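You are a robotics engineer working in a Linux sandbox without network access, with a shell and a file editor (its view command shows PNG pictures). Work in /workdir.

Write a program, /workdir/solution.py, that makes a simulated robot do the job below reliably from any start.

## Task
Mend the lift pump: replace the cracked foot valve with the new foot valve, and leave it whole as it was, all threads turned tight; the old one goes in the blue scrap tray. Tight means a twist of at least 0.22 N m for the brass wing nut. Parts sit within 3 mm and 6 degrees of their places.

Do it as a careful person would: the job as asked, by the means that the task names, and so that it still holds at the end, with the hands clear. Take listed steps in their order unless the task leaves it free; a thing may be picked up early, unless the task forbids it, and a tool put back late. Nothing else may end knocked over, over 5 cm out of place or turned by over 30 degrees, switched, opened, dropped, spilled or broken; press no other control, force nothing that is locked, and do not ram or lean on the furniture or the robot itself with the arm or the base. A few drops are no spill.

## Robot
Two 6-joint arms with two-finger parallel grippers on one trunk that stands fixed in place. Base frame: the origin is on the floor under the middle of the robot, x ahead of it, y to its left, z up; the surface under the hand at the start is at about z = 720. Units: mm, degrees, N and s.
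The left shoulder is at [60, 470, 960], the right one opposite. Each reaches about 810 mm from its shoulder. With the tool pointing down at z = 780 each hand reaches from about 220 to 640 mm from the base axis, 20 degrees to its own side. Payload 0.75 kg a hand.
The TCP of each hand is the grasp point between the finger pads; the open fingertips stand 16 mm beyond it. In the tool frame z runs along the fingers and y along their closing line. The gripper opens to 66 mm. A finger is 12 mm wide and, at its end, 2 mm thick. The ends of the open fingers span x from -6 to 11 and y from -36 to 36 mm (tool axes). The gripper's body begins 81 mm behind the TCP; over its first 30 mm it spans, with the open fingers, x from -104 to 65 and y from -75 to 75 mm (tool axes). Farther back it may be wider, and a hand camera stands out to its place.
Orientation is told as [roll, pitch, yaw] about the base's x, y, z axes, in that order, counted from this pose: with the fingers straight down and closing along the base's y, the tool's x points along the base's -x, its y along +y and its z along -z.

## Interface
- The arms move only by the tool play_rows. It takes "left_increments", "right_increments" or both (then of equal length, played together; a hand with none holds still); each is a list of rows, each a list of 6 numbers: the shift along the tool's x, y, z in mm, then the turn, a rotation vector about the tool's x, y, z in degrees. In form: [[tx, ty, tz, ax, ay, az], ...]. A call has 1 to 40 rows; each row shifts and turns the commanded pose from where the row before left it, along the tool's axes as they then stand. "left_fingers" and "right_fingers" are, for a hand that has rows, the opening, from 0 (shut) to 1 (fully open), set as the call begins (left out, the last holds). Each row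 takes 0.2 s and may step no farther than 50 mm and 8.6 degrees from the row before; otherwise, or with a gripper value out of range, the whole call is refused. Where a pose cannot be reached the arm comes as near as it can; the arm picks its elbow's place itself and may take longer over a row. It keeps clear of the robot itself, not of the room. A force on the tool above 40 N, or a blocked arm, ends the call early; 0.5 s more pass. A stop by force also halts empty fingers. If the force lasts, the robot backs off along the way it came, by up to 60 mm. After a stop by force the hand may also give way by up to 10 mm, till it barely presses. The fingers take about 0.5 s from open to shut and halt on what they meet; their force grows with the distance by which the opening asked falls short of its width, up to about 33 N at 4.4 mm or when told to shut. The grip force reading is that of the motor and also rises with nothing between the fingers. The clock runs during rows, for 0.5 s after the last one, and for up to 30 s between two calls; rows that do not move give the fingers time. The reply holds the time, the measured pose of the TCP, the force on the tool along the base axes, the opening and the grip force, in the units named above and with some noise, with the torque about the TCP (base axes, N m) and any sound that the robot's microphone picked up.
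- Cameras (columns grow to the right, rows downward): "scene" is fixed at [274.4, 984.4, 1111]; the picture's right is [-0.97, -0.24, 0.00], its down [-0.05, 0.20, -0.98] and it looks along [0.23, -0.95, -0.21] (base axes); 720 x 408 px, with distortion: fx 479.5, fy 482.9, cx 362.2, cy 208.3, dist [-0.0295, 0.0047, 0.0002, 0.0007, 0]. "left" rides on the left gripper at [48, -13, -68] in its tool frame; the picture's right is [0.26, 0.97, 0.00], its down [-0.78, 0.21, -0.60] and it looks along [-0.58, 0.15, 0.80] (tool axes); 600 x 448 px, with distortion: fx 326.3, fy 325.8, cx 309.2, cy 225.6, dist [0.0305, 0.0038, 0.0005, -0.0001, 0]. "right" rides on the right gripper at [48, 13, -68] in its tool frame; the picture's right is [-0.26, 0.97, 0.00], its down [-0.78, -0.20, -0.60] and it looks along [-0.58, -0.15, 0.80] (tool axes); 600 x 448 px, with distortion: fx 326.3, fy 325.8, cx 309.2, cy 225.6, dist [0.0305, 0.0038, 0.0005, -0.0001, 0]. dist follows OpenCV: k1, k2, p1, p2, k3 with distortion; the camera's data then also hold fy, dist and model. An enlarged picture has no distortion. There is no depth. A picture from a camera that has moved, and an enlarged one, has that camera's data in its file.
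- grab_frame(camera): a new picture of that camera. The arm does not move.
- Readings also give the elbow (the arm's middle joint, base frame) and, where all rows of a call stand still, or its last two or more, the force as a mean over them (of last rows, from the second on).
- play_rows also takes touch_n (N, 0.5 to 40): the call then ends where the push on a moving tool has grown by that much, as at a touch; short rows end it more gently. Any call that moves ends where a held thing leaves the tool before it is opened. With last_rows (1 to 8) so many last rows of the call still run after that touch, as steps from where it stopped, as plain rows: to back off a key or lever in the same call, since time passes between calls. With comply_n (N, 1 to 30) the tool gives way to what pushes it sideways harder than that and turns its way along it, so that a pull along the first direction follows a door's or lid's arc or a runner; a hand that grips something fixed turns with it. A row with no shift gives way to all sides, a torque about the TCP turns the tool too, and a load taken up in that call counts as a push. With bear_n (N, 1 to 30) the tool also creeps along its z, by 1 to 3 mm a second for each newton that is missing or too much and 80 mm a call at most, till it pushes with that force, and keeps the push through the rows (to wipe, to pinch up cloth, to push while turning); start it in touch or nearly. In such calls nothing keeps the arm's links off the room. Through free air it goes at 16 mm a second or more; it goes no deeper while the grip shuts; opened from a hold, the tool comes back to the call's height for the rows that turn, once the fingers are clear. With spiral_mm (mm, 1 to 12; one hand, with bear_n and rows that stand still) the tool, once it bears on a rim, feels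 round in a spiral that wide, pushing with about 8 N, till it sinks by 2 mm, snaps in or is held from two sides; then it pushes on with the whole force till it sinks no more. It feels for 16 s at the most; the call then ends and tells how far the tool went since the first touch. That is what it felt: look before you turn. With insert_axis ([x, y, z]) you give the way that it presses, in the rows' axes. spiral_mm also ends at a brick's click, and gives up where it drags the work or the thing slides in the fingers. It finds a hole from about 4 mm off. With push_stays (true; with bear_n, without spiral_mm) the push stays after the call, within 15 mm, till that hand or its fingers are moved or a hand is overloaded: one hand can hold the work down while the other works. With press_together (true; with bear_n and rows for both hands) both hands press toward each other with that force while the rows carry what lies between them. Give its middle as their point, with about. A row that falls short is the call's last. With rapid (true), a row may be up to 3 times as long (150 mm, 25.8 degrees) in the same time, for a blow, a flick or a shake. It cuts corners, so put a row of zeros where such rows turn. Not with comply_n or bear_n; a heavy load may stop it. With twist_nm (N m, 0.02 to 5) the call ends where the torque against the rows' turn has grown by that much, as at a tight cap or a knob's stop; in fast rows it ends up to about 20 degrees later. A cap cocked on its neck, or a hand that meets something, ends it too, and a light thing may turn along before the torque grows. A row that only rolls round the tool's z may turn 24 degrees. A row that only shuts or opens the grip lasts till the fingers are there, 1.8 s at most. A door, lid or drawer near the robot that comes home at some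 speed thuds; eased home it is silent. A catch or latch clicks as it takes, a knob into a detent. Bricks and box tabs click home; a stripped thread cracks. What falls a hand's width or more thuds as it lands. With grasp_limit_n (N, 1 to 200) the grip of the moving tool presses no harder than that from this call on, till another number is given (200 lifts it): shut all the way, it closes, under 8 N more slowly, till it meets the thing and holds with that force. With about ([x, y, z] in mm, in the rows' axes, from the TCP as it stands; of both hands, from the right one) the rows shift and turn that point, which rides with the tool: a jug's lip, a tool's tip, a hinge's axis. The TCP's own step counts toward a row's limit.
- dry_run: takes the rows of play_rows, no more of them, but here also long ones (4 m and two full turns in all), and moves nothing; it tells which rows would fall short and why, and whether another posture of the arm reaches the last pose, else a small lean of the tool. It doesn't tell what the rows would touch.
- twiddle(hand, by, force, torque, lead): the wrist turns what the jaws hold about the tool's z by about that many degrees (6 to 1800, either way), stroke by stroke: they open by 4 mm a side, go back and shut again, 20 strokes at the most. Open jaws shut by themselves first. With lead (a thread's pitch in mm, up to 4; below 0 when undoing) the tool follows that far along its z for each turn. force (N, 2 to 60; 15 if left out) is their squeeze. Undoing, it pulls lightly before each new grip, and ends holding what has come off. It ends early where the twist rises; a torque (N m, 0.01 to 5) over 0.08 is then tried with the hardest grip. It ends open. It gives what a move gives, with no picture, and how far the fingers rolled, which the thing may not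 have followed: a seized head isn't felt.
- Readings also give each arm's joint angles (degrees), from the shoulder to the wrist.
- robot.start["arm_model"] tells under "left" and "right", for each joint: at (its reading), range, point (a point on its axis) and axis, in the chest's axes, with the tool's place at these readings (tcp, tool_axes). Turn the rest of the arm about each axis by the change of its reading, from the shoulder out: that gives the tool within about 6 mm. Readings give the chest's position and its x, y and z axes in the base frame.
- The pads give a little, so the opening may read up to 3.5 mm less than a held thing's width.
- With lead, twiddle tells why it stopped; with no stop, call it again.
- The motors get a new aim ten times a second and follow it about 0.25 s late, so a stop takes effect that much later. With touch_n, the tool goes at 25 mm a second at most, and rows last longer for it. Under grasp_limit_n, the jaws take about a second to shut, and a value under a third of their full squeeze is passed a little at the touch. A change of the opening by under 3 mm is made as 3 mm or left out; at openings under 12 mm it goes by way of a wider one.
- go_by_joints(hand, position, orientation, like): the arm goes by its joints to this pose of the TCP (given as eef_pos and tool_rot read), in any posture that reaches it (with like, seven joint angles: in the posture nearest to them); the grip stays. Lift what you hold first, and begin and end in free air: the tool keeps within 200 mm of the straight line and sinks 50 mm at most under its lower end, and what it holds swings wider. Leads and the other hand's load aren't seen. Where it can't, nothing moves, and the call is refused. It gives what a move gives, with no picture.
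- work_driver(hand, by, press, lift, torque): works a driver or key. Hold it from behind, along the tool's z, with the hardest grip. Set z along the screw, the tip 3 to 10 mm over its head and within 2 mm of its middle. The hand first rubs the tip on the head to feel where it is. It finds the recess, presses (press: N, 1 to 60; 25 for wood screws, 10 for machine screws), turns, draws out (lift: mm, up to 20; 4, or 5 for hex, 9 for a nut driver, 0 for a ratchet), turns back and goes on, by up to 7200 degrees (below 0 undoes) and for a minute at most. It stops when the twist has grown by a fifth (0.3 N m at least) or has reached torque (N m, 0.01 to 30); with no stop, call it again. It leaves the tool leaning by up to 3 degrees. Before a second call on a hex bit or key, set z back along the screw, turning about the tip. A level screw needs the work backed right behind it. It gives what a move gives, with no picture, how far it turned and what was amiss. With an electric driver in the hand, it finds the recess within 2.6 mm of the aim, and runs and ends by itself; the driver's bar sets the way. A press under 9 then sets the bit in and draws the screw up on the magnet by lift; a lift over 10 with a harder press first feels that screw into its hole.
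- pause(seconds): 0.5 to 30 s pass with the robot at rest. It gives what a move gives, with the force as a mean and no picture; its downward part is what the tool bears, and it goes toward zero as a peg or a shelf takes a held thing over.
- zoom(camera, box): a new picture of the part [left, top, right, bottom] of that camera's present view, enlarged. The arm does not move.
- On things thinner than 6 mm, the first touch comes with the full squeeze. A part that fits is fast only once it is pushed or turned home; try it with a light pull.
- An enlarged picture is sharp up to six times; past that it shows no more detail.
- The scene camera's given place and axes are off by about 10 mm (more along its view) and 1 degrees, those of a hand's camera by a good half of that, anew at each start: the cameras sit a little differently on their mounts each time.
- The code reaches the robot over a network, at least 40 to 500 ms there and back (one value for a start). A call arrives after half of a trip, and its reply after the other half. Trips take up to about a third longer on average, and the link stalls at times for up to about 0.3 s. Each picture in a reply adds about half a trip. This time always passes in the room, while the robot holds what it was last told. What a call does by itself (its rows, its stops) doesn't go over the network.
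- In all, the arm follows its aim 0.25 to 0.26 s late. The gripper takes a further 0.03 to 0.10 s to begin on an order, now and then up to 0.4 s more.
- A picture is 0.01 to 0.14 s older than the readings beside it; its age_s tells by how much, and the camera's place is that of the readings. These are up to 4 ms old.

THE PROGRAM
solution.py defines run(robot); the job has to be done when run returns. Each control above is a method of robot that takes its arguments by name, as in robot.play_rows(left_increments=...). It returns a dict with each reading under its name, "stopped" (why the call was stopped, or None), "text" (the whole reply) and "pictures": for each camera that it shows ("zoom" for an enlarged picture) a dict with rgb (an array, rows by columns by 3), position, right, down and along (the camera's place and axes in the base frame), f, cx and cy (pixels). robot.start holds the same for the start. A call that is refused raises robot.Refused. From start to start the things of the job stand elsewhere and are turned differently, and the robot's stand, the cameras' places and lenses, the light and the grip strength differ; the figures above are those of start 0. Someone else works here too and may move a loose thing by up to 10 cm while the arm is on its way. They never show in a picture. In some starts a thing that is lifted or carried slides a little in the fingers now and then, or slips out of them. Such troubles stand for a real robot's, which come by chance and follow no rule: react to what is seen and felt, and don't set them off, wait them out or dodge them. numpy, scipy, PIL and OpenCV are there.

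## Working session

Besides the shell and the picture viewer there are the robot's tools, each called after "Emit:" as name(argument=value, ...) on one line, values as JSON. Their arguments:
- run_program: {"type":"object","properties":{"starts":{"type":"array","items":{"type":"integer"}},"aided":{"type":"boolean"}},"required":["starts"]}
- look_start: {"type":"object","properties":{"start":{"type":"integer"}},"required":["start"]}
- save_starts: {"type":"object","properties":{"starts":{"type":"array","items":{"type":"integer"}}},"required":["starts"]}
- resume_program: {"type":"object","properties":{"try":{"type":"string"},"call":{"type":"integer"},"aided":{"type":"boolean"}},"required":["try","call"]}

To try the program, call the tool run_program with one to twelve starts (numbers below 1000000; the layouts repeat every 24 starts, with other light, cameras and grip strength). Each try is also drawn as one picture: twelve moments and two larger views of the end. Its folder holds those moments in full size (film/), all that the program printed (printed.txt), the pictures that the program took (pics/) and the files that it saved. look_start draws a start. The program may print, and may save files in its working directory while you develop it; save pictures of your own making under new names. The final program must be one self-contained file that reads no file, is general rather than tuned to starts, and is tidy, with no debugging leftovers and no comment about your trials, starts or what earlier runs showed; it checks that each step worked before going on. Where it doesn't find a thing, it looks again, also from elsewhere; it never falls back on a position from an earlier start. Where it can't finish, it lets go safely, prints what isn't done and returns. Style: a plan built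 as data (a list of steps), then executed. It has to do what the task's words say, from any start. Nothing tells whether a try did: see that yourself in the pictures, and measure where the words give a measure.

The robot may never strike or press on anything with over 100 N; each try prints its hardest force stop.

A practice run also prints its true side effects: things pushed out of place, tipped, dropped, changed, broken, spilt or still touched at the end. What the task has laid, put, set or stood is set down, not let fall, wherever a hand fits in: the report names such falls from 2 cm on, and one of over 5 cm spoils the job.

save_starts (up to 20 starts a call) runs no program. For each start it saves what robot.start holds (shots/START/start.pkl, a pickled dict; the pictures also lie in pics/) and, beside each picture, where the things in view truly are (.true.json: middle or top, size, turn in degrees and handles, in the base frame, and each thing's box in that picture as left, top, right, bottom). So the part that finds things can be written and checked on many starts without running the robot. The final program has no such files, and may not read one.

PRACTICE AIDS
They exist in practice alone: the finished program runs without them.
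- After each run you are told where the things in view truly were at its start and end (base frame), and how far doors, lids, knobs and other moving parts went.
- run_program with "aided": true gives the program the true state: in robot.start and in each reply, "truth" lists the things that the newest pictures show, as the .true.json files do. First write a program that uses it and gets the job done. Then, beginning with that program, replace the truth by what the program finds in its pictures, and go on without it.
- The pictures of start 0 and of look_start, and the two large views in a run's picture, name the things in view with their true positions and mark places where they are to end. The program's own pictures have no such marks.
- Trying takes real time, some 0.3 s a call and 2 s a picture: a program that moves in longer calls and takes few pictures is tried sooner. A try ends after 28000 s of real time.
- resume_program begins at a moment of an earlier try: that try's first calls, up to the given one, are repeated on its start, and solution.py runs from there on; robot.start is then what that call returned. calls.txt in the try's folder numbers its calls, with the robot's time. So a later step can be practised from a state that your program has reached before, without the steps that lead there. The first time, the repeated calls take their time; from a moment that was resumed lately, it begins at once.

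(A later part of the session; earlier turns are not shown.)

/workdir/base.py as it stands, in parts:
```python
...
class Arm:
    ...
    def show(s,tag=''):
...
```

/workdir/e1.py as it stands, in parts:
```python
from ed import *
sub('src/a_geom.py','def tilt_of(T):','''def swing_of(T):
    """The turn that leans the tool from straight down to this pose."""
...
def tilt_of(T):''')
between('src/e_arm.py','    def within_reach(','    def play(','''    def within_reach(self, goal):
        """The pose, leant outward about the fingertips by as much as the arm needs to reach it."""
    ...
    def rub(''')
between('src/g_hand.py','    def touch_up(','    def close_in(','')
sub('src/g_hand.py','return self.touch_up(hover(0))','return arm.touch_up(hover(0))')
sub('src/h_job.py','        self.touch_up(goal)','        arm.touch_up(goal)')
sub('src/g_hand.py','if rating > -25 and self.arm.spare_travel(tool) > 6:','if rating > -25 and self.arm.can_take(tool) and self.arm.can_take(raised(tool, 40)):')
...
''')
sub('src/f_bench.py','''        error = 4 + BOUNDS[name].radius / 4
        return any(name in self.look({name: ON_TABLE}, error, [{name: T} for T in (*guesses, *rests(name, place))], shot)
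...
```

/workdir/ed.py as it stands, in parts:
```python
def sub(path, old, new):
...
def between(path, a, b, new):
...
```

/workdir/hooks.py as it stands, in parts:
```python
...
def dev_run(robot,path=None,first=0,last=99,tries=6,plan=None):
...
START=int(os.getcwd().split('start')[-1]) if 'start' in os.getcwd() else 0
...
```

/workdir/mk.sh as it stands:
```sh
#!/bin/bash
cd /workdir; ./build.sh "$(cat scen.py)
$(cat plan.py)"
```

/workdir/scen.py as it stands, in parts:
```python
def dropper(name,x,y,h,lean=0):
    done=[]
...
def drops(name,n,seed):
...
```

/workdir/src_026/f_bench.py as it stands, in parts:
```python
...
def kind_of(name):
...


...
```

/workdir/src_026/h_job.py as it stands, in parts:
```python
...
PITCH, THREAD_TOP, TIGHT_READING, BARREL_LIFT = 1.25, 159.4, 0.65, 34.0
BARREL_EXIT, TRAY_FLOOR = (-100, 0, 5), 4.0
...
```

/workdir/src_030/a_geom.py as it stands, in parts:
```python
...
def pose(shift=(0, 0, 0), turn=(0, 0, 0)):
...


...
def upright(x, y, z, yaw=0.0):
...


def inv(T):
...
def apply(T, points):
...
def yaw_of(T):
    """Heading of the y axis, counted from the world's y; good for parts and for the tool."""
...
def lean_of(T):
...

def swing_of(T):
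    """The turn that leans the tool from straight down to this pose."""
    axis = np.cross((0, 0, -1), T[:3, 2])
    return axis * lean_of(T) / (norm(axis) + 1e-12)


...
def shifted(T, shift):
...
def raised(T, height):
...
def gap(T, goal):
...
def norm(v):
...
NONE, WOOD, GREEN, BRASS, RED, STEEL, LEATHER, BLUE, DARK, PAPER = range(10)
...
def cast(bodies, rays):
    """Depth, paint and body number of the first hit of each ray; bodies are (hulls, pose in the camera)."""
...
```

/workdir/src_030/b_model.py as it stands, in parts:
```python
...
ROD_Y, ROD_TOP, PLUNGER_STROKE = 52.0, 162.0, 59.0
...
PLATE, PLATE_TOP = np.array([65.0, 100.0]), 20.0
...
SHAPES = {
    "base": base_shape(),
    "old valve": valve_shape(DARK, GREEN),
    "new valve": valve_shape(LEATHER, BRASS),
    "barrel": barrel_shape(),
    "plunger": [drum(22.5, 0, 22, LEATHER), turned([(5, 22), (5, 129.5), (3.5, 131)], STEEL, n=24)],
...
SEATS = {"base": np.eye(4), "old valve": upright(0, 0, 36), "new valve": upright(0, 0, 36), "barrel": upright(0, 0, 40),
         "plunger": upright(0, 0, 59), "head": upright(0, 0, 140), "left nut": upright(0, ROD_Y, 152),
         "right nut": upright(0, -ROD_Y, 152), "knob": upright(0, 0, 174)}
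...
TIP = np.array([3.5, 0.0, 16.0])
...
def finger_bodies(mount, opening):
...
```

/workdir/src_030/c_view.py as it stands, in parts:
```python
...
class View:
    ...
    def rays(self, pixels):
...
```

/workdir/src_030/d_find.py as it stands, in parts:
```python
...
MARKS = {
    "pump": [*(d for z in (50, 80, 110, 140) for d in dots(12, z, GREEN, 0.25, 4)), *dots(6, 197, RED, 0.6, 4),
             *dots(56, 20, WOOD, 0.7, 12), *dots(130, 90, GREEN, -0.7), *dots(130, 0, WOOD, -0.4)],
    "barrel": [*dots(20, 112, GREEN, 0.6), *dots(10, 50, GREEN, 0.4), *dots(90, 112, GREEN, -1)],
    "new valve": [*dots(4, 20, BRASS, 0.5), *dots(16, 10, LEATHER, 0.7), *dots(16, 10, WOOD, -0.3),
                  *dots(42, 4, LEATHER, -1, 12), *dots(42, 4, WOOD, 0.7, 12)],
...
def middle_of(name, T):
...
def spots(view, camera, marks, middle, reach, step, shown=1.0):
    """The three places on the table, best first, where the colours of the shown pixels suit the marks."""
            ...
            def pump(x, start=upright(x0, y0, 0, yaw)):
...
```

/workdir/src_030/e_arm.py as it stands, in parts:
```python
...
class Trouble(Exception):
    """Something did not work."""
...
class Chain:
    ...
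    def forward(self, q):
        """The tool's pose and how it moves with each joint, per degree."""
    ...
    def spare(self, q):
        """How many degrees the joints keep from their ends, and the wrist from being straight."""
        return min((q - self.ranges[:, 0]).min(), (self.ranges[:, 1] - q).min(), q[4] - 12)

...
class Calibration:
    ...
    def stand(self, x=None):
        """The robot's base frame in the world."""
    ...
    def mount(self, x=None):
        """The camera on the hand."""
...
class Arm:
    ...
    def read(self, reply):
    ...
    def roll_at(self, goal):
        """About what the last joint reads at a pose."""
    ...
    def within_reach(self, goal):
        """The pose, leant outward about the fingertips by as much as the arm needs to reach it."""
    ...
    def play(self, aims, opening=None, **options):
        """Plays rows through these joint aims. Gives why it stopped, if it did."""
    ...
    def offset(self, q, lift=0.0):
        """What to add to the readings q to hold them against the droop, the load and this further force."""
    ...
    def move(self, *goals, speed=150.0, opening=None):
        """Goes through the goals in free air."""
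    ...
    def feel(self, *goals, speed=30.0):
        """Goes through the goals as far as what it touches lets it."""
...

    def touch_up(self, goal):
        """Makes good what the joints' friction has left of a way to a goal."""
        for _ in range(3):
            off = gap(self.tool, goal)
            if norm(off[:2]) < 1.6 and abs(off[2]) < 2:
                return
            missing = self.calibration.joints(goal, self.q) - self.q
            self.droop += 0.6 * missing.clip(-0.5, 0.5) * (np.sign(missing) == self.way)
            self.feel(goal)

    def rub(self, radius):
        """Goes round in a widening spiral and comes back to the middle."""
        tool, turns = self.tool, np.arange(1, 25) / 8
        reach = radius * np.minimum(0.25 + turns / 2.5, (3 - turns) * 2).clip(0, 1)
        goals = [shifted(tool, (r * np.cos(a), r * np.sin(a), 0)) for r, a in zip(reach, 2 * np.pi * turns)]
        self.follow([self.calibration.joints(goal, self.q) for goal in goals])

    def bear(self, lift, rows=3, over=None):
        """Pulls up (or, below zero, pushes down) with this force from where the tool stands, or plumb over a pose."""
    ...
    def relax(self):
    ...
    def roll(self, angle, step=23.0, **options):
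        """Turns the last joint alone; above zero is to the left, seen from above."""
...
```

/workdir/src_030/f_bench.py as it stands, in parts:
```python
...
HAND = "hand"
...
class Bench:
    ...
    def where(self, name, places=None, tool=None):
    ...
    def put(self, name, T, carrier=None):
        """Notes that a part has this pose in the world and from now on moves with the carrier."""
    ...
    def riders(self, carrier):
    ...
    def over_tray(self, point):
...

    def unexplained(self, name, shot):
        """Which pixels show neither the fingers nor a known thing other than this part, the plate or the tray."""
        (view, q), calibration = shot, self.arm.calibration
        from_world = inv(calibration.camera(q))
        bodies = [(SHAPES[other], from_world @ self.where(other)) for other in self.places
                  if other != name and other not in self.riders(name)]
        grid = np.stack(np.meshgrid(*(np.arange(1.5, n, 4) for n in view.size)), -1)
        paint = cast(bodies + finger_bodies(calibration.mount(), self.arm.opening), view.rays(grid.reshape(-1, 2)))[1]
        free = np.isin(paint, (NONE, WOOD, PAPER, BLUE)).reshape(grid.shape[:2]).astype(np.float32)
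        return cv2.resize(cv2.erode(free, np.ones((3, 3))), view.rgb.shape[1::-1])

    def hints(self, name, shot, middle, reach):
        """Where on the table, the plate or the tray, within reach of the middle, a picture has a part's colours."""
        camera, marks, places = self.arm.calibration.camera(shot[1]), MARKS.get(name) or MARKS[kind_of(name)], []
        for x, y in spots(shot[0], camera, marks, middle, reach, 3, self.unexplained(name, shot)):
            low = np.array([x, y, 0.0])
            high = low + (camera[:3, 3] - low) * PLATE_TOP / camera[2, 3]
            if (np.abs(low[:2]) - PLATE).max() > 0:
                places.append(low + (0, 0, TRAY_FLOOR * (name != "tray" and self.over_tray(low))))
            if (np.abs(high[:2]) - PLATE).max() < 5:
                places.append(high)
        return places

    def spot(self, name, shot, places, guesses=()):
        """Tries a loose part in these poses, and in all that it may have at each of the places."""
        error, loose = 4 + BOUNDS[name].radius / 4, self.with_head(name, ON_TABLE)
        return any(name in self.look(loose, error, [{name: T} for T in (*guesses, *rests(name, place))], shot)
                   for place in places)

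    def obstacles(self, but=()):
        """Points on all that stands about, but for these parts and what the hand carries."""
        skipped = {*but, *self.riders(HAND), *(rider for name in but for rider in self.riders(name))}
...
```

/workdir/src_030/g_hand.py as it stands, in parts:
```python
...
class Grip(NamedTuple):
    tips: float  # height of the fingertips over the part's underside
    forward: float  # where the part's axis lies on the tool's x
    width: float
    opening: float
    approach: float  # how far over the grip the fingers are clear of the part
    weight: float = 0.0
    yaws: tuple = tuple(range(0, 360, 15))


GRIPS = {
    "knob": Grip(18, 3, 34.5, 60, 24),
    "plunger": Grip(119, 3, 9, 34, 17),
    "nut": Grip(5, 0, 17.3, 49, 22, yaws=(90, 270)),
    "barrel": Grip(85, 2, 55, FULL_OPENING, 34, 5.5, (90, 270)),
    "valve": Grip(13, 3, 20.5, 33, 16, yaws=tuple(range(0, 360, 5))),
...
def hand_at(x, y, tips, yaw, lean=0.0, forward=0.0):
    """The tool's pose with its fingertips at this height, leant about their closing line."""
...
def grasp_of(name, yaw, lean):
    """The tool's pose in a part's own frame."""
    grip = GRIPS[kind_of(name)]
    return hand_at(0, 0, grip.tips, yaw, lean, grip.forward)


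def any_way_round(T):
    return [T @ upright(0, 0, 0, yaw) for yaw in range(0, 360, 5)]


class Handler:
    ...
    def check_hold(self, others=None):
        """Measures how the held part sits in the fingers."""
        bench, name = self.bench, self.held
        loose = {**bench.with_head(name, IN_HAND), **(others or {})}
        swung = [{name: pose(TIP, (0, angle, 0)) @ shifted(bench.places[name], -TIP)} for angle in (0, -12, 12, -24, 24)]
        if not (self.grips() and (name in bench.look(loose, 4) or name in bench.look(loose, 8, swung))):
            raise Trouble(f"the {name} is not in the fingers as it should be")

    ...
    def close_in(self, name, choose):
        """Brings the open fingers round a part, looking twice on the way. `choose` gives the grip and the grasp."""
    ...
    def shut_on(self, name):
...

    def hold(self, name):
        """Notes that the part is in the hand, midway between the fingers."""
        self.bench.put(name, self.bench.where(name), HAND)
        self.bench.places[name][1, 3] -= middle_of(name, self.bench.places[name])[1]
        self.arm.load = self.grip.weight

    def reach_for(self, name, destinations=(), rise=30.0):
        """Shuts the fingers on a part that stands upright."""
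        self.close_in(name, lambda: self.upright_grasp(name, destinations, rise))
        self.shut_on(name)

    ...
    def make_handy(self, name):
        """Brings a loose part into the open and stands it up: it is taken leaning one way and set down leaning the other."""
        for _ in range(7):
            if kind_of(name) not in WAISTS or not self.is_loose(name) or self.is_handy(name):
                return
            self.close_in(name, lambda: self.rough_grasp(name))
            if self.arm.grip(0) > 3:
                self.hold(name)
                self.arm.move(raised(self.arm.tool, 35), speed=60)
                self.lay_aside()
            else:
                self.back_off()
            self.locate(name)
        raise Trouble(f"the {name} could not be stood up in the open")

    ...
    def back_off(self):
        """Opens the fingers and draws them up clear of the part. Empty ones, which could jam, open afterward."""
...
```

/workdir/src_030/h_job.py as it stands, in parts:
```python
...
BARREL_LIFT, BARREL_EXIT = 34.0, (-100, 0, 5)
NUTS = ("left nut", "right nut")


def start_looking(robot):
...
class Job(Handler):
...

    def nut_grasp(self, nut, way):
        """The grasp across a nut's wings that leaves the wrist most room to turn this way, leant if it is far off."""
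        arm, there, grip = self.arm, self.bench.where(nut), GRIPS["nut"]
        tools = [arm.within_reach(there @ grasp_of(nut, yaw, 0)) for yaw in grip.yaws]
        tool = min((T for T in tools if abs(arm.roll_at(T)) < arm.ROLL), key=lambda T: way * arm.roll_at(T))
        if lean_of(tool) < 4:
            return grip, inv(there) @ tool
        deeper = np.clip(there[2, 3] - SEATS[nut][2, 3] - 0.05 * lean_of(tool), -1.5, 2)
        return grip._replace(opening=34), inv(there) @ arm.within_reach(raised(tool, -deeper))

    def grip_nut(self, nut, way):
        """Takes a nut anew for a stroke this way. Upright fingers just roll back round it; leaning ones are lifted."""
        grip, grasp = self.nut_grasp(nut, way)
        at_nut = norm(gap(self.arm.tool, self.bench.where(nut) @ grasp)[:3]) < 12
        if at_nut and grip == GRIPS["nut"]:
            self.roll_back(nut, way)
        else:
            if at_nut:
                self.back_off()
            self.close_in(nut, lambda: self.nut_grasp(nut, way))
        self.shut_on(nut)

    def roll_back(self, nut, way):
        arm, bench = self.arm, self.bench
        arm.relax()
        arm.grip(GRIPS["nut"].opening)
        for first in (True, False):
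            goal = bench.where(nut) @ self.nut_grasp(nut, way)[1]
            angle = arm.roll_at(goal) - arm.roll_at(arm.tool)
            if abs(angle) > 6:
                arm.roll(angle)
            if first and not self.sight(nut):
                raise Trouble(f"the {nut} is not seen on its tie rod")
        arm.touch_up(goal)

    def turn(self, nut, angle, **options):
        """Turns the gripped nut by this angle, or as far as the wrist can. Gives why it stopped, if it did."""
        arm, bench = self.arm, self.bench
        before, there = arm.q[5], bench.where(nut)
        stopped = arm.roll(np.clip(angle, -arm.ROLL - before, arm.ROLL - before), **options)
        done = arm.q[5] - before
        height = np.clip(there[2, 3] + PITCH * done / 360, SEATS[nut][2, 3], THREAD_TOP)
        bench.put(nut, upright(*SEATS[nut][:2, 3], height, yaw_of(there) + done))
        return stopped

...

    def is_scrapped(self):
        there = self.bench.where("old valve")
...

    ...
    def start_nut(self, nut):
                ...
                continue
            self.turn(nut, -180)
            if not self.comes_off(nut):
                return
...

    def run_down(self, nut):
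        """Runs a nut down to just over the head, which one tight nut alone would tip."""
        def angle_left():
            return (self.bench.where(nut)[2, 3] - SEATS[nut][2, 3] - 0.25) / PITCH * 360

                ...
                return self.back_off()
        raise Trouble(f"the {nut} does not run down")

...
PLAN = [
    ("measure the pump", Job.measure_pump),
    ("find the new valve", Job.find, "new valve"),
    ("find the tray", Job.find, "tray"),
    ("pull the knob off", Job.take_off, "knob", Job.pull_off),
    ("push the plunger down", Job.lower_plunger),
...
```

```bash
cd /workdir
cat > e2.py <<'EOF'
from ed import *
A,B,G,J='src/e_arm.py','src/f_bench.py','src/g_hand.py','src/h_job.py'
sub(A,"(self.ranges[:, 1] - q).min(), q[4] - 12)","(self.ranges[:, 1] - q).min(), q[4] * np.cos(np.radians(q[3])) - 8)")
between(A,"    def touch_up(self, goal):","    def rub(",'''    def touch_up(self, goal):
        """Makes good what the joints' friction has left of a way to a goal, but presses on nothing hard."""
        for _ in range(8):
            off = apply(goal, TIP) - apply(self.tool, TIP)
            if norm(off[:2]) < 1.6 and abs(off[2]) < 1.8:
                return
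            J = self.calibration.stand()[:3, :3] @ self.chain.forward(self.q)[1][:3]
            strain, most = J @ (self.aim - self.q - self.offset(self.q)), 1.5 * np.abs(J) @ self.BAND + 2
            slack = (strain * off < 0) & (np.abs(off) > 1.5)
            step = np.clip(strain * ~slack + off, -most, most) - strain
            if norm(step) < 0.7 or self.play([self.aim + np.linalg.pinv(J) @ step] * 2):
                return

''')
sub(G,"    return hand_at(0, 0, grip.tips, yaw, lean, grip.forward)","    return hand_at(0, 0, grip.tips, yaw, lean, 3 if lean else grip.forward)")
sub(G,"    forward: float  # where the part's axis lies on the tool's x","    forward: float  # where the part's axis lies on the x of an upright tool")
sub(G,'''        swung = [{name: pose(TIP, (0, angle, 0)) @ shifted(bench.places[name], -TIP)} for angle in (0, -12, 12, -24, 24)]
''','''        swung = [{name: swivelled(bench.places[name], (0, angle, 0)) @ upright(0, 0, 0, spin)}
                 for spin in ((0, -22, 22) if kind_of(name) == "nut" else [0]) for angle in (0, -12, 12, -24, 24)]
''')
sub(G,'''def any_way_round(T):''','''def swivelled(T, turn):
    """A pose in the hand, turned about the fingertips."""
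    return pose(TIP, turn) @ shifted(T, -TIP)


def any_way_round(T):''')
between(G,"    def hold(self, name):","    def reach_for(",'''    def hold(self, name):
        """Notes that the part is in the hand, midway between the fingers, which square it if it is nearly so."""
        self.bench.put(name, self.bench.where(name), HAND)
        T = self.bench.places[name]
        if abs(T[1, 2]) < 0.4:
            T = swivelled(T, np.degrees(np.cross(T[:3, 2], T[:3, 2] * (1, 0, 1))))
        self.bench.places[name] = shifted(T, (0, -middle_of(name, T)[1], 0))
        self.arm.load = self.grip.weight

''')
sub(G,"            if self.arm.grip(0) > 3:\n                self.hold(name)","            if 3 < self.arm.grip(0) < self.grip.opening - 4:\n                self.hold(name)")
between(J,"    def nut_grasp(self, nut, way):","    def roll_back(",'''    def nut_grasp(self, nut, way):
        """The grasp across a nut's wings that leaves the wrist most room to turn this way, leant if it is far off."""
        arm, there = self.arm, self.bench.where(nut)
        for grip in (GRIPS["nut"], LEANING_ON_NUT):
            tools = [arm.within_reach(there @ hand_at(0, 0, grip.tips, yaw, 0, grip.forward)) for yaw in grip.yaws]
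            tool = min((T for T in tools if abs(arm.roll_at(T)) < arm.ROLL), key=lambda T: way * arm.roll_at(T))
            if not leans(tool):
                break
        over_head = apply(tool, TIP)[2] - SEATS[nut][2, 3]
        return grip, inv(there) @ raised(tool, max(0, GRIPS["nut"].tips - over_head))

    def grip_nut(self, nut, way):
        """Takes a nut anew for a stroke this way. Upright fingers just roll back round it; leaning ones are lifted."""
        grip, grasp = self.nut_grasp(nut, way)
        at_nut = norm(gap(self.arm.tool, self.bench.where(nut) @ grasp)[:3]) < 14
        if at_nut and grip == GRIPS["nut"]:
            self.roll_back(nut, way)
        else:
            if at_nut:
                self.back_off()
            self.close_in(nut, lambda: self.nut_grasp(nut, way))
        self.shut_on(nut)

''')
sub(J,'''NUTS = ("left nut", "right nut")
''','''NUTS = ("left nut", "right nut")
LEANING_ON_NUT = GRIPS["nut"]._replace(tips=3, forward=3, opening=34)
''')
sub('src/a_geom.py','''def swing_of(T):''','''def leans(T):
    return lean_of(T) > 4


def swing_of(T):''')
between(J,"    def turn(self, nut, angle, **options):","    def is_scrapped(",'''    def angle_to(self, nut, height):
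        """How far a nut has to turn on its thread to get to a height."""
        return (height - self.bench.where(nut)[2, 3]) / PITCH * 360

    def turn(self, nut, angle, **options):
        """Turns the gripped nut by this angle, or as far as the wrist can. Gives why it stopped, if it did.

        Leaning fingers would climb up the nut as it turns, so they bear down on it.
        """
        arm, bench = self.arm, self.bench
        if leans(arm.tool):
            arm.bear(-3, 1)
        before, there = arm.q[5], bench.where(nut)
        stopped = arm.roll(np.clip(angle, -arm.ROLL - before, arm.ROLL - before), **options)
        done = arm.q[5] - before
        height = np.clip(there[2, 3] + PITCH * done / 360, SEATS[nut][2, 3], THREAD_TOP)
        bench.put(nut, upright(*SEATS[nut][:2, 3], height, yaw_of(there) + done))
        return stopped

    def comes_off(self, nut):
        """Tries a light pull on the gripped nut."""
        arm, bench = self.arm, self.bench
        arm.relax()
        tool, there = arm.tool, bench.where(nut)
        arm.bear(9 if leans(tool) else 7)
        if arm.tool[2, 3] < tool[2, 3] + 5:
            arm.relax()
            return False
        bench.put(nut, arm.tool @ inv(tool) @ there)
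        self.hold(nut)
        arm.feel(raised(tool, 30))
        return True

    def unscrew(self, nut):
        """Turns a nut till a pull takes it off. Leaning fingers, which would cock a free nut, try it more often."""
        arm = self.arm
        for stroke in range(40):
            if stroke == 0 or arm.q[5] > arm.ROLL - 20:
                self.grip_nut(nut, 1)
            self.turn(nut, max(self.angle_to(nut, THREAD_TOP) - 150, 45) if leans(arm.tool) else 360)
            if self.angle_to(nut, THREAD_TOP) < 430 and self.comes_off(nut):
                return self.check_hold()
        raise Trouble(f"the {nut} does not come off")

    def lift_out(self, barrel):
        """Lifts the barrel till its head is off the tie rods, then draws it out between them."""
        arm, bench = self.arm, self.bench
        for name in ("head", "plunger"):
            bench.put(name, bench.where(barrel) @ inv(SEATS[barrel]) @ SEATS[name], barrel)
        self.reach_for(barrel, rise=BARREL_LIFT)
        self.hold(barrel)
        goal = arm.tool
        for _ in range(3):
            goal[2, 3] = arm.tool[2, 3] + SEATS[barrel][2, 3] + BARREL_LIFT - bench.where(barrel)[2, 3]
            arm.feel(goal)
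            arm.touch_up(goal)
            self.check_hold()
            if bench.where("head")[2, 3] > ROD_TOP + 7:
                return arm.move(shifted(arm.tool, BARREL_EXIT), speed=80)
        raise Trouble("the barrel does not come up")

''')
sub(J,"            self.turn(nut, -180)\n","            self.turn(nut, -80 if leans(arm.tool) else -180)\n")
between(J,"        def angle_left():","        raise Trouble(f\"the {nut} does not run down\")",'''        stopped = None
        for _ in range(20):
            self.grip_nut(nut, -1)
            angle = self.angle_to(nut, SEATS[nut][2, 3] + 0.15)
            if angle > (-300 if stopped else -70):
                return self.back_off()
            stopped = self.turn(nut, angle, twist_nm=0.25)
''')
between(B,"    def unexplained(self, name, shot):","    def spot(",'''    def unexplained(self, name, shot):
        """Which pixels show neither the fingers nor a known thing that could be taken for this part."""
        (view, q), calibration = shot, self.arm.calibration
        from_world = inv(calibration.camera(q))
        bodies = [(SHAPES[other], from_world @ self.where(other)) for other in self.places
                  if other != name and other not in self.riders(name)]
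        grid = np.stack(np.meshgrid(*(np.arange(1.5, n, 4) for n in view.size)), -1)
        paint = cast(bodies + finger_bodies(calibration.mount(), self.arm.opening), view.rays(grid.reshape(-1, 2)))[1]
        grounds = [NONE, WOOD, PAPER, BLUE, *{GREEN} - {hull.paint for hull in SHAPES[name]}]
        free = np.isin(paint, grounds).reshape(grid.shape[:2]).astype(np.float32)
        return cv2.resize(cv2.erode(free, np.ones((3, 3))), view.rgb.shape[1::-1])

    def floor_at(self, point):
        """The height of what a loose part would lie on at a place: the table, the tray, or the pump."""
        over = pose((-point[0], -point[1], -400))
        bodies = [(SHAPES[name], over @ self.where(name)) for name in ("base", "head", "tray") if name in self.places]
        return max(0.0, 400 - cast(bodies, np.array([[0.0, 0.0, -1.0]]))[0][0])

    def hints(self, name, shot, middle, reach):
        """Where on the table or on what stands there, within reach of the middle, a picture has a part's colours."""
        camera, marks, places = self.arm.calibration.camera(shot[1]), MARKS.get(name) or MARKS[kind_of(name)], []
        for x, y in spots(shot[0], camera, marks, middle, reach, 3, self.unexplained(name, shot)):
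            low = np.array([x, y, 0.0])
            high = low + (camera[:3, 3] - low) * PLATE_TOP / camera[2, 3]
            if (np.abs(low[:2]) - PLATE).max() > 0:
                places.append(low + (0, 0, TRAY_FLOOR * (name != "tray" and self.over_tray(low))))
            if (np.abs(high[:2]) - PLATE).max() < 5:
                places.append(high)
        return places

''')
EOF
echo
```

```text
(no output)
```

```bash
cd /workdir && python - <<'EOF'
s=open('e2.py').read()
i=s.index("    def floor_at(self, point):")
s=s[:i]+'''    def hints(self, name, shot, middle, reach):
        """Where on the table, the tray, the plate or the head, within reach of the middle, a part's colours show."""
        camera, marks, places = self.arm.calibration.camera(shot[1]), MARKS.get(name) or MARKS[kind_of(name)], []
        shelves = [(upright(0, 0, PLATE_TOP), PLATE)]
        if kind_of(name) in ("nut", "knob"):
            shelves.append((raised(self.where("head"), HEAD_TOP), HEAD))
        for x, y in spots(shot[0], camera, marks, middle, reach, 3, self.unexplained(name, shot)):
            low = np.array([x, y, 0.0])
            if (np.abs(low[:2]) - PLATE).max() > 0:
                places.append(low + (0, 0, TRAY_FLOOR * (name != "tray" and self.over_tray(low))))
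            for shelf, half in shelves:
                high = low + (camera[:3, 3] - low) * shelf[2, 3] / camera[2, 3]
                if (np.abs(apply(inv(shelf), high)[:2]) - half).max() < 5:
                    places.append(high)
        return places

\'\'\')
sub('src/b_model.py',"TRAY, TRAY_FLOOR =","HEAD, HEAD_TOP = np.array([29.0, 65.0]), 12.0\\nTRAY, TRAY_FLOOR =")
'''
open('e2.py','w').write(s)
EOF
python e2.py && cat >> scen.py <<'EOF'
def rod_drops(name,n,seed):
    r=np.random.default_rng(seed);S=SEATS[name][:3,3];top={'nut':168,'knob':196,'valve':55}[kind_of(name)]
    return [dropper(name,round(S[0]+r.normal(0,2+3*(k%2))),round(S[1]+r.normal(0,2+4*(k%2))-8*(k%2)*np.sign(S[1])),round(top+r.uniform(0,28))) for k in range(n)]
EOF
cat > plan.py <<'EOF'
def run(robot):
    if START in (16,): dev_run(robot,plan=PLAN[:5]+rod_drops('knob',6,START))
    elif START in (20,22): dev_run(robot,plan=PLAN[:6]+rod_drops('left nut',8,START))
    elif START in (21,5): dev_run(robot,plan=PLAN[:6]+drops('left nut',6,START))
    elif START in (23,): dev_run(robot,plan=PLAN[:9]+rod_drops('new valve',6,START))
    else: dev_run(robot)
EOF
./mk.sh; cat smoke.py | head -30
```

```text
# runs the steps against a kinematic stand-in with vision stubbed out, to catch plain errors and planning dead ends
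import runpy,sys,pickle,os,numpy as np,json,glob,time
os.makedirs('/tmp/smoke',exist_ok=True)
def go(n):
    os.chdir('/tmp/smoke')
    G=runpy.run_path('/workdir/solution.py');G=G['run'].__globals__ if G['run'].__globals__.get('Arm') else G
    s=pickle.load(open(f'/workdir/shots/{n}/start.pkl','rb'))
    class R:
        start=s;Refused=KeyError
        def play_rows(self,**k): return s
    job=G['Job'](G['Arm'](G['Proxy'](R()),'left'));G['ckpt'](job,'x');print('ckpt ok')
go(0)
```

Emit:
run_program(starts=[7,31,55,79,16,20,22,21,5,23,24], aided=true)

```text
start 7: the program ran to its end; ended at 2236 s after 1075 calls; force stops 0; side effects: none; picture: runs/033_start7/film.png
truly, at the start (base frame, mm): new foot valve middle [416.0, -46.0, 732.0], turned 129.0 degrees; pump barrel middle [539.0, -143.0, 810.0], turned -135.0 degrees; pump plunger middle [555.0, -159.0, 844.0], turned -135.0 degrees; pump head middle [555.0, -159.0, 872.0], turned -135.0 degrees; brass wing nut middle [592.0, -122.0, 884.0], turned -135.0 degrees; brass wing nut middle [518.0, -196.0, 884.0], turned -135.0 degrees; red pump knob middle [555.0, -159.0, 913.0], turned -135.0 degrees; blue scrap tray top [276.0, -332.0, 724.0], turned -135.0 degrees; blue scrap tray middle [276.0, -332.0, 734.0], turned -135.0 degrees
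truly, at the end (base frame, mm): new foot valve middle [554.0, -159.0, 767.0], turned 81.0 degrees; pump barrel middle [539.0, -144.0, 810.0], turned -135.0 degrees; pump plunger middle [555.0, -160.0, 845.0], turned -137.0 degrees; pump head middle [555.0, -159.0, 872.0], turned -135.0 degrees; brass wing nut middle [592.0, -122.0, 884.0], turned -177.0 degrees; brass wing nut middle [518.0, -196.0, 884.0], turned -49.0 degrees; red pump knob middle [555.0, -159.0, 913.0], turned -141.0 degrees; cracked foot valve middle [287.0, -320.0, 736.0], turned -121.0 degrees; blue scrap tray top [276.0, -332.0, 724.0], turned -135.0 degrees; blue scrap tray middle [276.0, -332.0, 734.0], turned -135.0 degrees; leaflet middle [793.0, -250.0, 853.0], turned -136.0 degrees
done

start 31: the program ran to its end; ended at 1821 s after 1023 calls; force stops 0; side effects: none; picture: runs/033_start31/film.png
truly, at the start (base frame, mm): new foot valve middle [416.0, -46.0, 732.0], turned 129.0 degrees; pump barrel middle [539.0, -143.0, 810.0], turned -135.0 degrees; pump plunger middle [555.0, -159.0, 844.0], turned -135.0 degrees; pump head middle [555.0, -159.0, 872.0], turned -135.0 degrees; brass wing nut middle [592.0, -122.0, 884.0], turned -135.0 degrees; brass wing nut middle [518.0, -196.0, 884.0], turned -135.0 degrees; red pump knob middle [555.0, -159.0, 913.0], turned -135.0 degrees; blue scrap tray top [276.0, -332.0, 724.0], turned -135.0 degrees; blue scrap tray middle [276.0, -332.0, 734.0], turned -135.0 degrees
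truly, at the end (base frame, mm): new foot valve middle [554.0, -160.0, 767.0], turned 88.0 degrees; pump barrel middle [538.0, -144.0, 810.0], turned -133.0 degrees; pump plunger middle [555.0, -160.0, 845.0], turned -132.0 degrees; pump head middle [555.0, -159.0, 872.0], turned -136.0 degrees; brass wing nut middle [592.0, -122.0, 885.0], turned 72.0 degrees; brass wing nut middle [518.0, -196.0, 884.0], turned -62.0 degrees; red pump knob middle [555.0, -160.0, 913.0], turned -134.0 degrees; cracked foot valve middle [290.0, -320.0, 736.0], turned -120.0 degrees; blue scrap tray top [276.0, -332.0, 724.0], turned -135.0 degrees; blue scrap tray middle [276.0, -332.0, 734.0], turned -135.0 degrees; leaflet middle [793.0, -250.0, 853.0], turned -136.0 degrees
trouble 12 the arm did not get to where it was sent
trouble 12 the arm did not get to where it was sent
trouble 12 the arm did not get to where it was sent
done

start 55: the program ran to its end; ended at 1821 s after 947 calls; force stops 1, the hardest at 40 N; side effects: none; picture: runs/033_start55/film.png
truly, at the start (base frame, mm): new foot valve middle [416.0, -46.0, 732.0], turned 129.0 degrees; pump barrel middle [539.0, -143.0, 810.0], turned -135.0 degrees; pump head middle [555.0, -159.0, 872.0], turned -135.0 degrees; brass wing nut middle [592.0, -122.0, 884.0], turned -135.0 degrees; brass wing nut middle [518.0, -196.0, 884.0], turned -135.0 degrees; red pump knob middle [555.0, -159.0, 913.0], turned -135.0 degrees; blue scrap tray top [276.0, -332.0, 724.0], turned -135.0 degrees; blue scrap tray middle [276.0, -332.0, 734.0], turned -135.0 degrees
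truly, at the end (base frame, mm): new foot valve middle [554.0, -160.0, 767.0], turned 178.0 degrees; pump barrel middle [539.0, -144.0, 810.0], turned -135.0 degrees; pump plunger middle [555.0, -160.0, 845.0], turned -135.0 degrees; pump head middle [555.0, -159.0, 872.0], turned -135.0 degrees; brass wing nut middle [592.0, -122.0, 884.0], turned 180.0 degrees; brass wing nut middle [518.0, -196.0, 884.0], turned -25.0 degrees; red pump knob middle [554.0, -159.0, 913.0], turned -165.0 degrees; cracked foot valve middle [280.0, -332.0, 736.0], turned 166.0 degrees; blue scrap tray middle [276.0, -332.0, 734.0], turned -135.0 degrees; leaflet middle [793.0, -250.0, 853.0], turned -136.0 degrees
trouble 12 the arm was stopped: stopped in row 6 (right hand): the force on the tool passed its limit at 40 N (the readings are from after the stop); the commanded pose is now the measured one
trouble 12 the arm did not get to where it was sent
done

start 79: the program ran to its end; ended at 1123 s after 576 calls; force stops 5, the hardest at 40 N; side effects: lift head is still touched; picture: runs/033_start79/film.png
truly, at the start (base frame, mm): new foot valve middle [416.0, -46.0, 732.0], turned 129.0 degrees; pump barrel middle [539.0, -143.0, 810.0], turned -135.0 degrees; pump head middle [555.0, -159.0, 872.0], turned -135.0 degrees; brass wing nut middle [592.0, -122.0, 884.0], turned -135.0 degrees; brass wing nut middle [518.0, -196.0, 884.0], turned -135.0 degrees; red pump knob middle [555.0, -159.0, 913.0], turned -135.0 degrees; blue scrap tray top [276.0, -332.0, 724.0], turned -135.0 degrees; blue scrap tray middle [276.0, -332.0, 734.0], turned -135.0 degrees
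truly, at the end (base frame, mm): new foot valve middle [554.0, -160.0, 768.0], turned -162.0 degrees; pump barrel middle [288.0, -181.0, 770.0], turned -130.0 degrees; pump plunger middle [305.0, -196.0, 801.0], turned -131.0 degrees; pump head middle [554.0, -159.0, 862.0], turned -135.0 degrees; brass wing nut middle [389.0, -245.0, 733.0], turned -122.0 degrees; brass wing nut middle [331.0, -94.0, 733.0], turned -101.0 degrees; red pump knob middle [386.0, -146.0, 738.0], turned -120.0 degrees; cracked foot valve middle [286.0, -340.0, 736.0], turned 150.0 degrees; blue scrap tray top [276.0, -332.0, 724.0], turned -135.0 degrees; leaflet middle [793.0, -250.0, 853.0], turned -136.0 degrees; blue scrap tray middle [276.0, -332.0, 734.0], turned -135.0 degrees
trouble 10 the barrel does not go into its seat
trouble 10 the barrel does not go into its seat
trouble 10 the arm was stopped: stopped in row 5 (right hand): the force on the tool passed its limit at 40 N (the readings are from after the stop); the commanded pose is now the measured one
trouble 10 the arm was stopped: stopped in row 5 (right hand): the force on the tool passed its limit at 40 N (the readings are from after the stop); the commanded pose is now the measured one
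trouble 10 the arm was stopped: stopped in row 5 (right hand): the force on the tool passed its limit at 40 N (the readings are from after the stop); the commanded pose is now the measured one
trouble 10 the barrel does not go into its seat
failed 10 put the barrel back with its head and plunger

start 16: the program ran to its end; ended at 449 s after 230 calls; force stops 0; side effects: none; picture: runs/033_start16/film.png
truly, at the start (base frame, mm): new foot valve middle [351.0, 443.0, 732.0], turned 23.0 degrees; pump barrel middle [432.0, 280.0, 810.0], turned -90.0 degrees; pump plunger middle [455.0, 280.0, 844.0], turned -90.0 degrees; pump head middle [455.0, 280.0, 872.0], turned -90.0 degrees; brass wing nut middle [455.0, 332.0, 884.0], turned -90.0 degrees; brass wing nut middle [455.0, 228.0, 884.0], turned -90.0 degrees; red pump knob middle [455.0, 280.0, 913.0], turned -90.0 degrees; blue scrap tray top [380.0, -40.0, 724.0], turned -90.0 degrees; pale roller middle [470.0, -547.0, 793.0], turned -90.0 degrees; pale roller middle [470.0, -625.0, 793.0], turned -90.0 degrees; brass bush middle [345.0, -540.0, 731.0], turned -90.0 degrees; brass bush middle [275.0, -546.0, 731.0], turned -90.0 degrees; brass bush middle [345.0, -608.0, 731.0], turned -90.0 degrees; roller holder middle [470.0, -625.0, 734.0], turned -90.0 degrees; dark king roller middle [470.0, -703.0, 805.0], turned -90.0 degrees; brass bush middle [275.0, -614.0, 731.0], turned -90.0 degrees
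truly, at the end (base frame, mm): new foot valve middle [351.0, 443.0, 732.0], turned 23.0 degrees; pump barrel middle [432.0, 280.0, 810.0], turned -90.0 degrees; pump plunger middle [455.0, 280.0, 845.0], turned -90.0 degrees; pump head middle [455.0, 280.0, 872.0], turned -89.0 degrees; brass wing nut middle [455.0, 332.0, 884.0], turned -90.0 degrees; brass wing nut middle [455.0, 228.0, 884.0], turned -90.0 degrees; red pump knob middle [455.0, 280.0, 914.0], turned 101.0 degrees; blue scrap tray top [380.0, -40.0, 724.0], turned -90.0 degrees; pale roller middle [470.0, -547.0, 793.0], turned -90.0 degrees; leaflet middle [691.0, 239.0, 853.0], turned -90.0 degrees; pale roller middle [470.0, -625.0, 793.0], turned -90.0 degrees; brass bush middle [345.0, -540.0, 731.0], turned -90.0 degrees; brass bush middle [275.0, -546.0, 731.0], turned -90.0 degrees; brass bush middle [345.0, -608.0, 731.0], turned -90.0 degrees; roller holder middle [470.0, -625.0, 734.0], turned -90.0 degrees; dark king roller middle [470.0, -703.0, 805.0], turned -90.0 degrees
trouble 5 dev drop
trouble 6 dev drop
trouble 7 dev drop
trouble 8 dev drop
trouble 9 dev drop
trouble 10 dev drop
done

start 20: the program ran to its end; ended at 1579 s after 519 calls; force stops 0; side effects: none; picture: runs/033_start20/film.png
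truly, at the start (base frame, mm): new foot valve middle [303.0, 236.0, 732.0], turned 156.0 degrees; pump barrel middle [432.0, 280.0, 810.0], turned -90.0 degrees; pump head middle [455.0, 280.0, 872.0], turned -90.0 degrees; brass wing nut middle [455.0, 332.0, 884.0], turned -90.0 degrees; brass wing nut middle [455.0, 228.0, 884.0], turned -90.0 degrees; red pump knob middle [455.0, 280.0, 913.0], turned -90.0 degrees; blue scrap tray top [380.0, -40.0, 724.0], turned -90.0 degrees; pale roller middle [470.0, -547.0, 793.0], turned -90.0 degrees; pale roller middle [470.0, -625.0, 793.0], turned -90.0 degrees; brass bush middle [345.0, -540.0, 731.0], turned -90.0 degrees; brass bush middle [275.0, -546.0, 731.0], turned -90.0 degrees; brass bush middle [345.0, -608.0, 731.0], turned -90.0 degrees; roller holder middle [470.0, -625.0, 734.0], turned -90.0 degrees; dark king roller middle [470.0, -703.0, 805.0], turned -90.0 degrees; brass bush middle [275.0, -614.0, 731.0], turned -90.0 degrees; brass bush middle [345.0, -676.0, 731.0], turned -90.0 degrees
truly, at the end (base frame, mm): new foot valve middle [303.0, 236.0, 732.0], turned 156.0 degrees; pump barrel middle [432.0, 280.0, 810.0], turned -90.0 degrees; pump plunger middle [454.0, 281.0, 845.0], turned -91.0 degrees; pump head middle [454.0, 281.0, 872.0], turned -90.0 degrees; brass wing nut middle [459.0, 317.0, 887.0], turned -68.0 degrees; brass wing nut middle [455.0, 228.0, 884.0], turned -90.0 degrees; red pump knob middle [396.0, 457.0, 738.0], turned -65.0 degrees; blue scrap tray top [380.0, -40.0, 724.0], turned -90.0 degrees; pale roller middle [470.0, -547.0, 793.0], turned -90.0 degrees; pale roller middle [470.0, -625.0, 793.0], turned -90.0 degrees; brass bush middle [345.0, -540.0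, 731.0], turned -90.0 degrees; brass bush middle [275.0, -546.0, 731.0], turned -90.0 degrees; brass bush middle [345.0, -608.0, 731.0], turned -90.0 degrees; roller holder middle [470.0, -625.0, 734.0], turned -90.0 degrees; dark king roller middle [470.0, -703.0, 805.0], turned -90.0 degrees; brass bush middle [275.0, -614.0, 731.0], turned -90.0 degrees
trouble 4 the hand could not be lined up with the plunger
trouble 6 dev drop
trouble 7 dev drop
trouble 8 the hand could not be lined up with the left nut
trouble 8 the hand could not be lined up with the left nut
trouble 8 the hand could not be lined up with the left nut
trouble 8 the hand could not be lined up with the left nut
trouble 8 the hand could not be lined up with the left nut
trouble 8 the hand could not be lined up with the left nut
failed 8 drop left nut -2 50 187 0

start 22: the program ran to its end; ended at 2378 s after 885 calls; force stops 4, the hardest at 47 N; side effects: none; picture: runs/033_start22/film.png
truly, at the start (base frame, mm): new foot valve middle [370.0, 385.0, 732.0], turned 99.0 degrees; pump barrel middle [532.0, 280.0, 810.0], turned -90.0 degrees; pump plunger middle [555.0, 280.0, 844.0], turned -90.0 degrees; pump head middle [555.0, 280.0, 872.0], turned -90.0 degrees; brass wing nut middle [555.0, 332.0, 884.0], turned -90.0 degrees; brass wing nut middle [555.0, 228.0, 884.0], turned -90.0 degrees; red pump knob middle [555.0, 280.0, 913.0], turned -90.0 degrees; blue scrap tray top [480.0, -40.0, 724.0], turned -90.0 degrees; brass bush middle [375.0, -546.0, 731.0], turned -90.0 degrees; brass bush middle [445.0, -540.0, 731.0], turned -90.0 degrees; pale roller middle [570.0, -547.0, 793.0], turned -90.0 degrees; brass bush middle [375.0, -614.0, 731.0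], turned -90.0 degrees; brass bush middle [445.0, -608.0, 731.0], turned -90.0 degrees; pale roller middle [570.0, -625.0, 793.0], turned -90.0 degrees; brass bush middle [445.0, -676.0, 731.0], turned -90.0 degrees; brass bush middle [375.0, -682.0, 731.0], turned -90.0 degrees
truly, at the end (base frame, mm): new foot valve middle [370.0, 385.0, 732.0], turned 99.0 degrees; pump barrel middle [532.0, 280.0, 810.0], turned -90.0 degrees; pump plunger middle [555.0, 280.0, 845.0], turned -91.0 degrees; pump head middle [555.0, 279.0, 872.0], turned -89.0 degrees; brass wing nut middle [502.0, 511.0, 733.0], turned 30.0 degrees; brass wing nut middle [555.0, 228.0, 884.0], turned -90.0 degrees; red pump knob middle [424.0, 162.0, 738.0], turned -108.0 degrees; blue scrap tray top [480.0, -40.0, 724.0], turned -90.0 degrees; brass bush middle [375.0, -546.0, 731.0], turned -90.0 degrees; brass bush middle [445.0, -540.0, 731.0], turned -90.0 degrees; pale roller middle [570.0, -547.0, 793.0], turned -90.0 degrees; brass bush middle [375.0, -614.0, 731.0], turned -90.0 degrees; brass bush middle [445.0, -608.0, 731.0], turned -90.0 degrees; pale roller middle [570.0, -625.0, 793.0], turned -90.0 degrees; brass bush middle [445.0, -676.0, 731.0], turned -90.0 degrees; brass bush middle [375.0, -682.0, 731.0], turned -90.0 degrees
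trouble 6 dev drop
trouble 7 dev drop
trouble 7 a part slipped out of the fingers
trouble 8 dev drop
trouble 9 dev drop
trouble 9 a part slipped out of the fingers
trouble 10 dev drop
trouble 10 a part slipped out of the fingers
trouble 10 a part slipped out of the fingers
trouble 11 dev drop
trouble 12 dev drop
trouble 13 dev drop
done

start 21: the program ran to its end; ended at 642 s after 321 calls; force stops 1, the hardest at 40 N; side effects: none; picture: runs/033_start21/film.png
truly, at the start (base frame, mm): new foot valve middle [389.0, 350.0, 732.0], turned 29.0 degrees; pump barrel middle [532.0, 280.0, 810.0], turned -90.0 degrees; pump plunger middle [555.0, 280.0, 844.0], turned -90.0 degrees; pump head middle [555.0, 280.0, 872.0], turned -90.0 degrees; brass wing nut middle [555.0, 332.0, 884.0], turned -90.0 degrees; brass wing nut middle [555.0, 228.0, 884.0], turned -90.0 degrees; red pump knob middle [555.0, 280.0, 913.0], turned -90.0 degrees; blue scrap tray top [480.0, -40.0, 724.0], turned -90.0 degrees; blue scrap tray middle [480.0, -40.0, 734.0], turned -90.0 degrees
truly, at the end (base frame, mm): new foot valve middle [389.0, 350.0, 732.0], turned 29.0 degrees; pump barrel middle [532.0, 281.0, 810.0], turned -90.0 degrees; pump plunger middle [555.0, 281.0, 845.0], turned -90.0 degrees; pump head middle [555.0, 280.0, 872.0], turned -91.0 degrees; brass wing nut middle [551.0, 391.0, 733.0], turned -4.0 degrees; red pump knob middle [426.0, 163.0, 738.0], turned -108.0 degrees; blue scrap tray top [480.0, -40.0, 724.0], turned -90.0 degrees; leaflet middle [774.0, 214.0, 853.0], turned -85.0 degrees; brass bush middle [375.0, -546.0, 731.0], turned -90.0 degrees; brass bush middle [445.0, -540.0, 731.0], turned -90.0 degrees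; pale roller middle [570.0, -547.0, 793.0], turned -90.0 degrees; brass bush middle [375.0, -614.0, 731.0], turned -90.0 degrees; brass bush middle [445.0, -608.0, 731.0], turned -90.0 degrees; pale roller middle [570.0, -625.0, 793.0], turned -90.0 degrees; brass bush middle [375.0, -682.0, 731.0], turned -90.0 degrees; brass bush middle [445.0, -676.0, 731.0], turned -90.0 degrees
trouble 6 dev drop
trouble 6 a part slipped out of the fingers
trouble 7 dev drop
trouble 8 the joints cannot go that way
trouble 8 the joints cannot go that way
trouble 8 the joints cannot go that way
trouble 8 the joints cannot go that way
trouble 8 the joints cannot go that way
trouble 8 the joints cannot go that way
failed 8 drop left nut -150 40 84 -19

start 5: the program ran to its end; ended at 98 s after 52 calls; force stops 0; side effects: none; picture: runs/033_start5/film.png
truly, at the start (base frame, mm): new foot valve middle [348.0, 363.0, 732.0], turned -8.0 degrees; pump barrel middle [482.0, 330.0, 810.0], turned -90.0 degrees; pump head middle [505.0, 330.0, 872.0], turned -90.0 degrees; brass wing nut middle [505.0, 382.0, 884.0], turned -90.0 degrees; brass wing nut middle [505.0, 278.0, 884.0], turned -90.0 degrees; red pump knob middle [505.0, 330.0, 913.0], turned -90.0 degrees; blue scrap tray top [430.0, 10.0, 724.0], turned -90.0 degrees; pale roller middle [520.0, -497.0, 793.0], turned -90.0 degrees; brass bush middle [395.0, -490.0, 731.0], turned -90.0 degrees; pale roller middle [520.0, -575.0, 793.0], turned -90.0 degrees; brass bush middle [325.0, -496.0, 731.0], turned -90.0 degrees; brass bush middle [395.0, -558.0, 731.0], turned -90.0 degrees; brass bush middle [325.0, -564.0, 731.0], turned -90.0 degrees; dark king roller middle [520.0, -653.0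, 805.0], turned -90.0 degrees; brass bush middle [395.0, -626.0, 731.0], turned -90.0 degrees; roller holder middle [520.0, -575.0, 734.0], turned -90.0 degrees
truly, at the end (base frame, mm): new foot valve middle [348.0, 363.0, 732.0], turned -8.0 degrees; pump barrel middle [482.0, 330.0, 810.0], turned -90.0 degrees; pump plunger middle [506.0, 329.0, 903.0], turned -90.0 degrees; pump head middle [505.0, 330.0, 872.0], turned -90.0 degrees; brass wing nut middle [505.0, 382.0, 884.0], turned -90.0 degrees; brass wing nut middle [505.0, 278.0, 884.0], turned -90.0 degrees; red pump knob middle [367.0, 213.0, 738.0], turned -110.0 degrees; blue scrap tray top [430.0, 10.0, 724.0], turned -90.0 degrees; pale roller middle [520.0, -497.0, 793.0], turned -90.0 degrees; brass bush middle [395.0, -490.0, 731.0], turned -90.0 degrees; pale roller middle [520.0, -575.0, 793.0], turned -90.0 degrees; brass bush middle [325.0, -496.0, 731.0], turned -90.0 degrees; brass bush middle [395.0, -558.0, 731.0], turned -90.0 degrees; brass bush middle [325.0, -564.0, 731.0], turned -90.0 degrees; dark king roller middle [520.0, -653.0, 805.0], turned -90.0 degrees; brass bush middle [395.0, -626.0, 731.0], turned -90.0 degrees
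trouble 4 'plunger'

start 23: the program ran to its end; ended at 671 s after 372 calls; force stops 0; side effects: none; picture: runs/033_start23/film.png
truly, at the start (base frame, mm): new foot valve middle [351.0, 274.0, 732.0], turned 95.0 degrees; pump barrel middle [532.0, 280.0, 810.0], turned -90.0 degrees; pump head middle [555.0, 280.0, 872.0], turned -90.0 degrees; brass wing nut middle [555.0, 332.0, 884.0], turned -90.0 degrees; brass wing nut middle [555.0, 228.0, 884.0], turned -90.0 degrees; red pump knob middle [555.0, 280.0, 913.0], turned -90.0 degrees; blue scrap tray top [480.0, -40.0, 724.0], turned -90.0 degrees; blue scrap tray middle [480.0, -40.0, 734.0], turned -90.0 degrees
truly, at the end (base frame, mm): new foot valve middle [554.0, 280.0, 768.0], turned 89.0 degrees; pump barrel middle [534.0, 562.0, 770.0], turned -52.0 degrees; pump plunger middle [552.0, 577.0, 805.0], turned -53.0 degrees; pump head middle [553.0, 577.0, 832.0], turned -54.0 degrees; brass wing nut middle [517.0, 456.0, 733.0], turned -25.0 degrees; brass wing nut middle [418.0, 161.0, 733.0], turned -65.0 degrees; red pump knob middle [422.0, 395.0, 738.0], turned -85.0 degrees; cracked foot valve middle [484.0, -27.0, 736.0], turned -104.0 degrees; blue scrap tray top [480.0, -40.0, 724.0], turned -90.0 degrees; brass bush middle [375.0, -546.0, 731.0], turned -90.0 degrees; brass bush middle [445.0, -540.0, 731.0], turned -90.0 degrees; pale roller middle [570.0, -547.0, 793.0], turned -90.0 degrees; brass bush middle [375.0, -614.0, 731.0], turned -90.0 degrees; brass bush middle [445.0, -608.0, 731.0], turned -90.0 degrees; pale roller middle [570.0, -625.0, 793.0], turned -90.0 degrees; brass bush middle [375.0, -682.0, 731.0], turned -90.0 degrees
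trouble 9 dev drop
trouble 10 dev drop
trouble 11 the hand has no room at the new valve
trouble 11 the hand has no room at the new valve
trouble 11 the hand has no room at the new valve
trouble 11 the hand has no room at the new valve
trouble 11 the hand has no room at the new valve
trouble 11 the hand has no room at the new valve
failed 11 drop new valve 2 1 75 0

start 24: the program ran to its end; ended at 1152 s after 687 calls; force stops 0; side effects: none; picture: runs/033_start24/film.png
truly, at the start (base frame, mm): new foot valve middle [396.0, 290.0, 732.0], turned -60.0 degrees; pump barrel middle [532.0, 280.0, 810.0], turned -90.0 degrees; pump plunger middle [555.0, 280.0, 844.0], turned -90.0 degrees; pump head middle [555.0, 280.0, 872.0], turned -90.0 degrees; brass wing nut middle [555.0, 332.0, 884.0], turned -90.0 degrees; brass wing nut middle [555.0, 228.0, 884.0], turned -90.0 degrees; red pump knob middle [555.0, 280.0, 913.0], turned -90.0 degrees; blue scrap tray top [480.0, -40.0, 724.0], turned -90.0 degrees; blue scrap tray middle [480.0, -40.0, 734.0], turned -90.0 degrees
truly, at the end (base frame, mm): pump barrel middle [533.0, 280.0, 810.0], turned -90.0 degrees; pump plunger middle [556.0, 280.0, 844.0], turned -89.0 degrees; pump head middle [556.0, 280.0, 872.0], turned -90.0 degrees; brass wing nut middle [555.0, 332.0, 884.0], turned 20.0 degrees; brass wing nut middle [555.0, 228.0, 884.0], turned -13.0 degrees; red pump knob middle [556.0, 280.0, 913.0], turned -94.0 degrees; cracked foot valve middle [487.0, -32.0, 736.0], turned -105.0 degrees; brass bush middle [375.0, -546.0, 731.0], turned -90.0 degrees; brass bush middle [445.0, -540.0, 731.0], turned -90.0 degrees; pale roller middle [570.0, -547.0, 793.0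], turned -90.0 degrees; brass bush middle [375.0, -614.0, 731.0], turned -90.0 degrees; brass bush middle [445.0, -608.0, 731.0], turned -90.0 degrees; pale roller middle [570.0, -625.0, 793.0], turned -90.0 degrees; brass bush middle [375.0, -682.0, 731.0], turned -90.0 degrees; brass bush middle [445.0, -676.0, 731.0], turned -90.0 degrees; leaflet middle [775.0, 307.0, 853.0], turned -95.0 degrees
done
```

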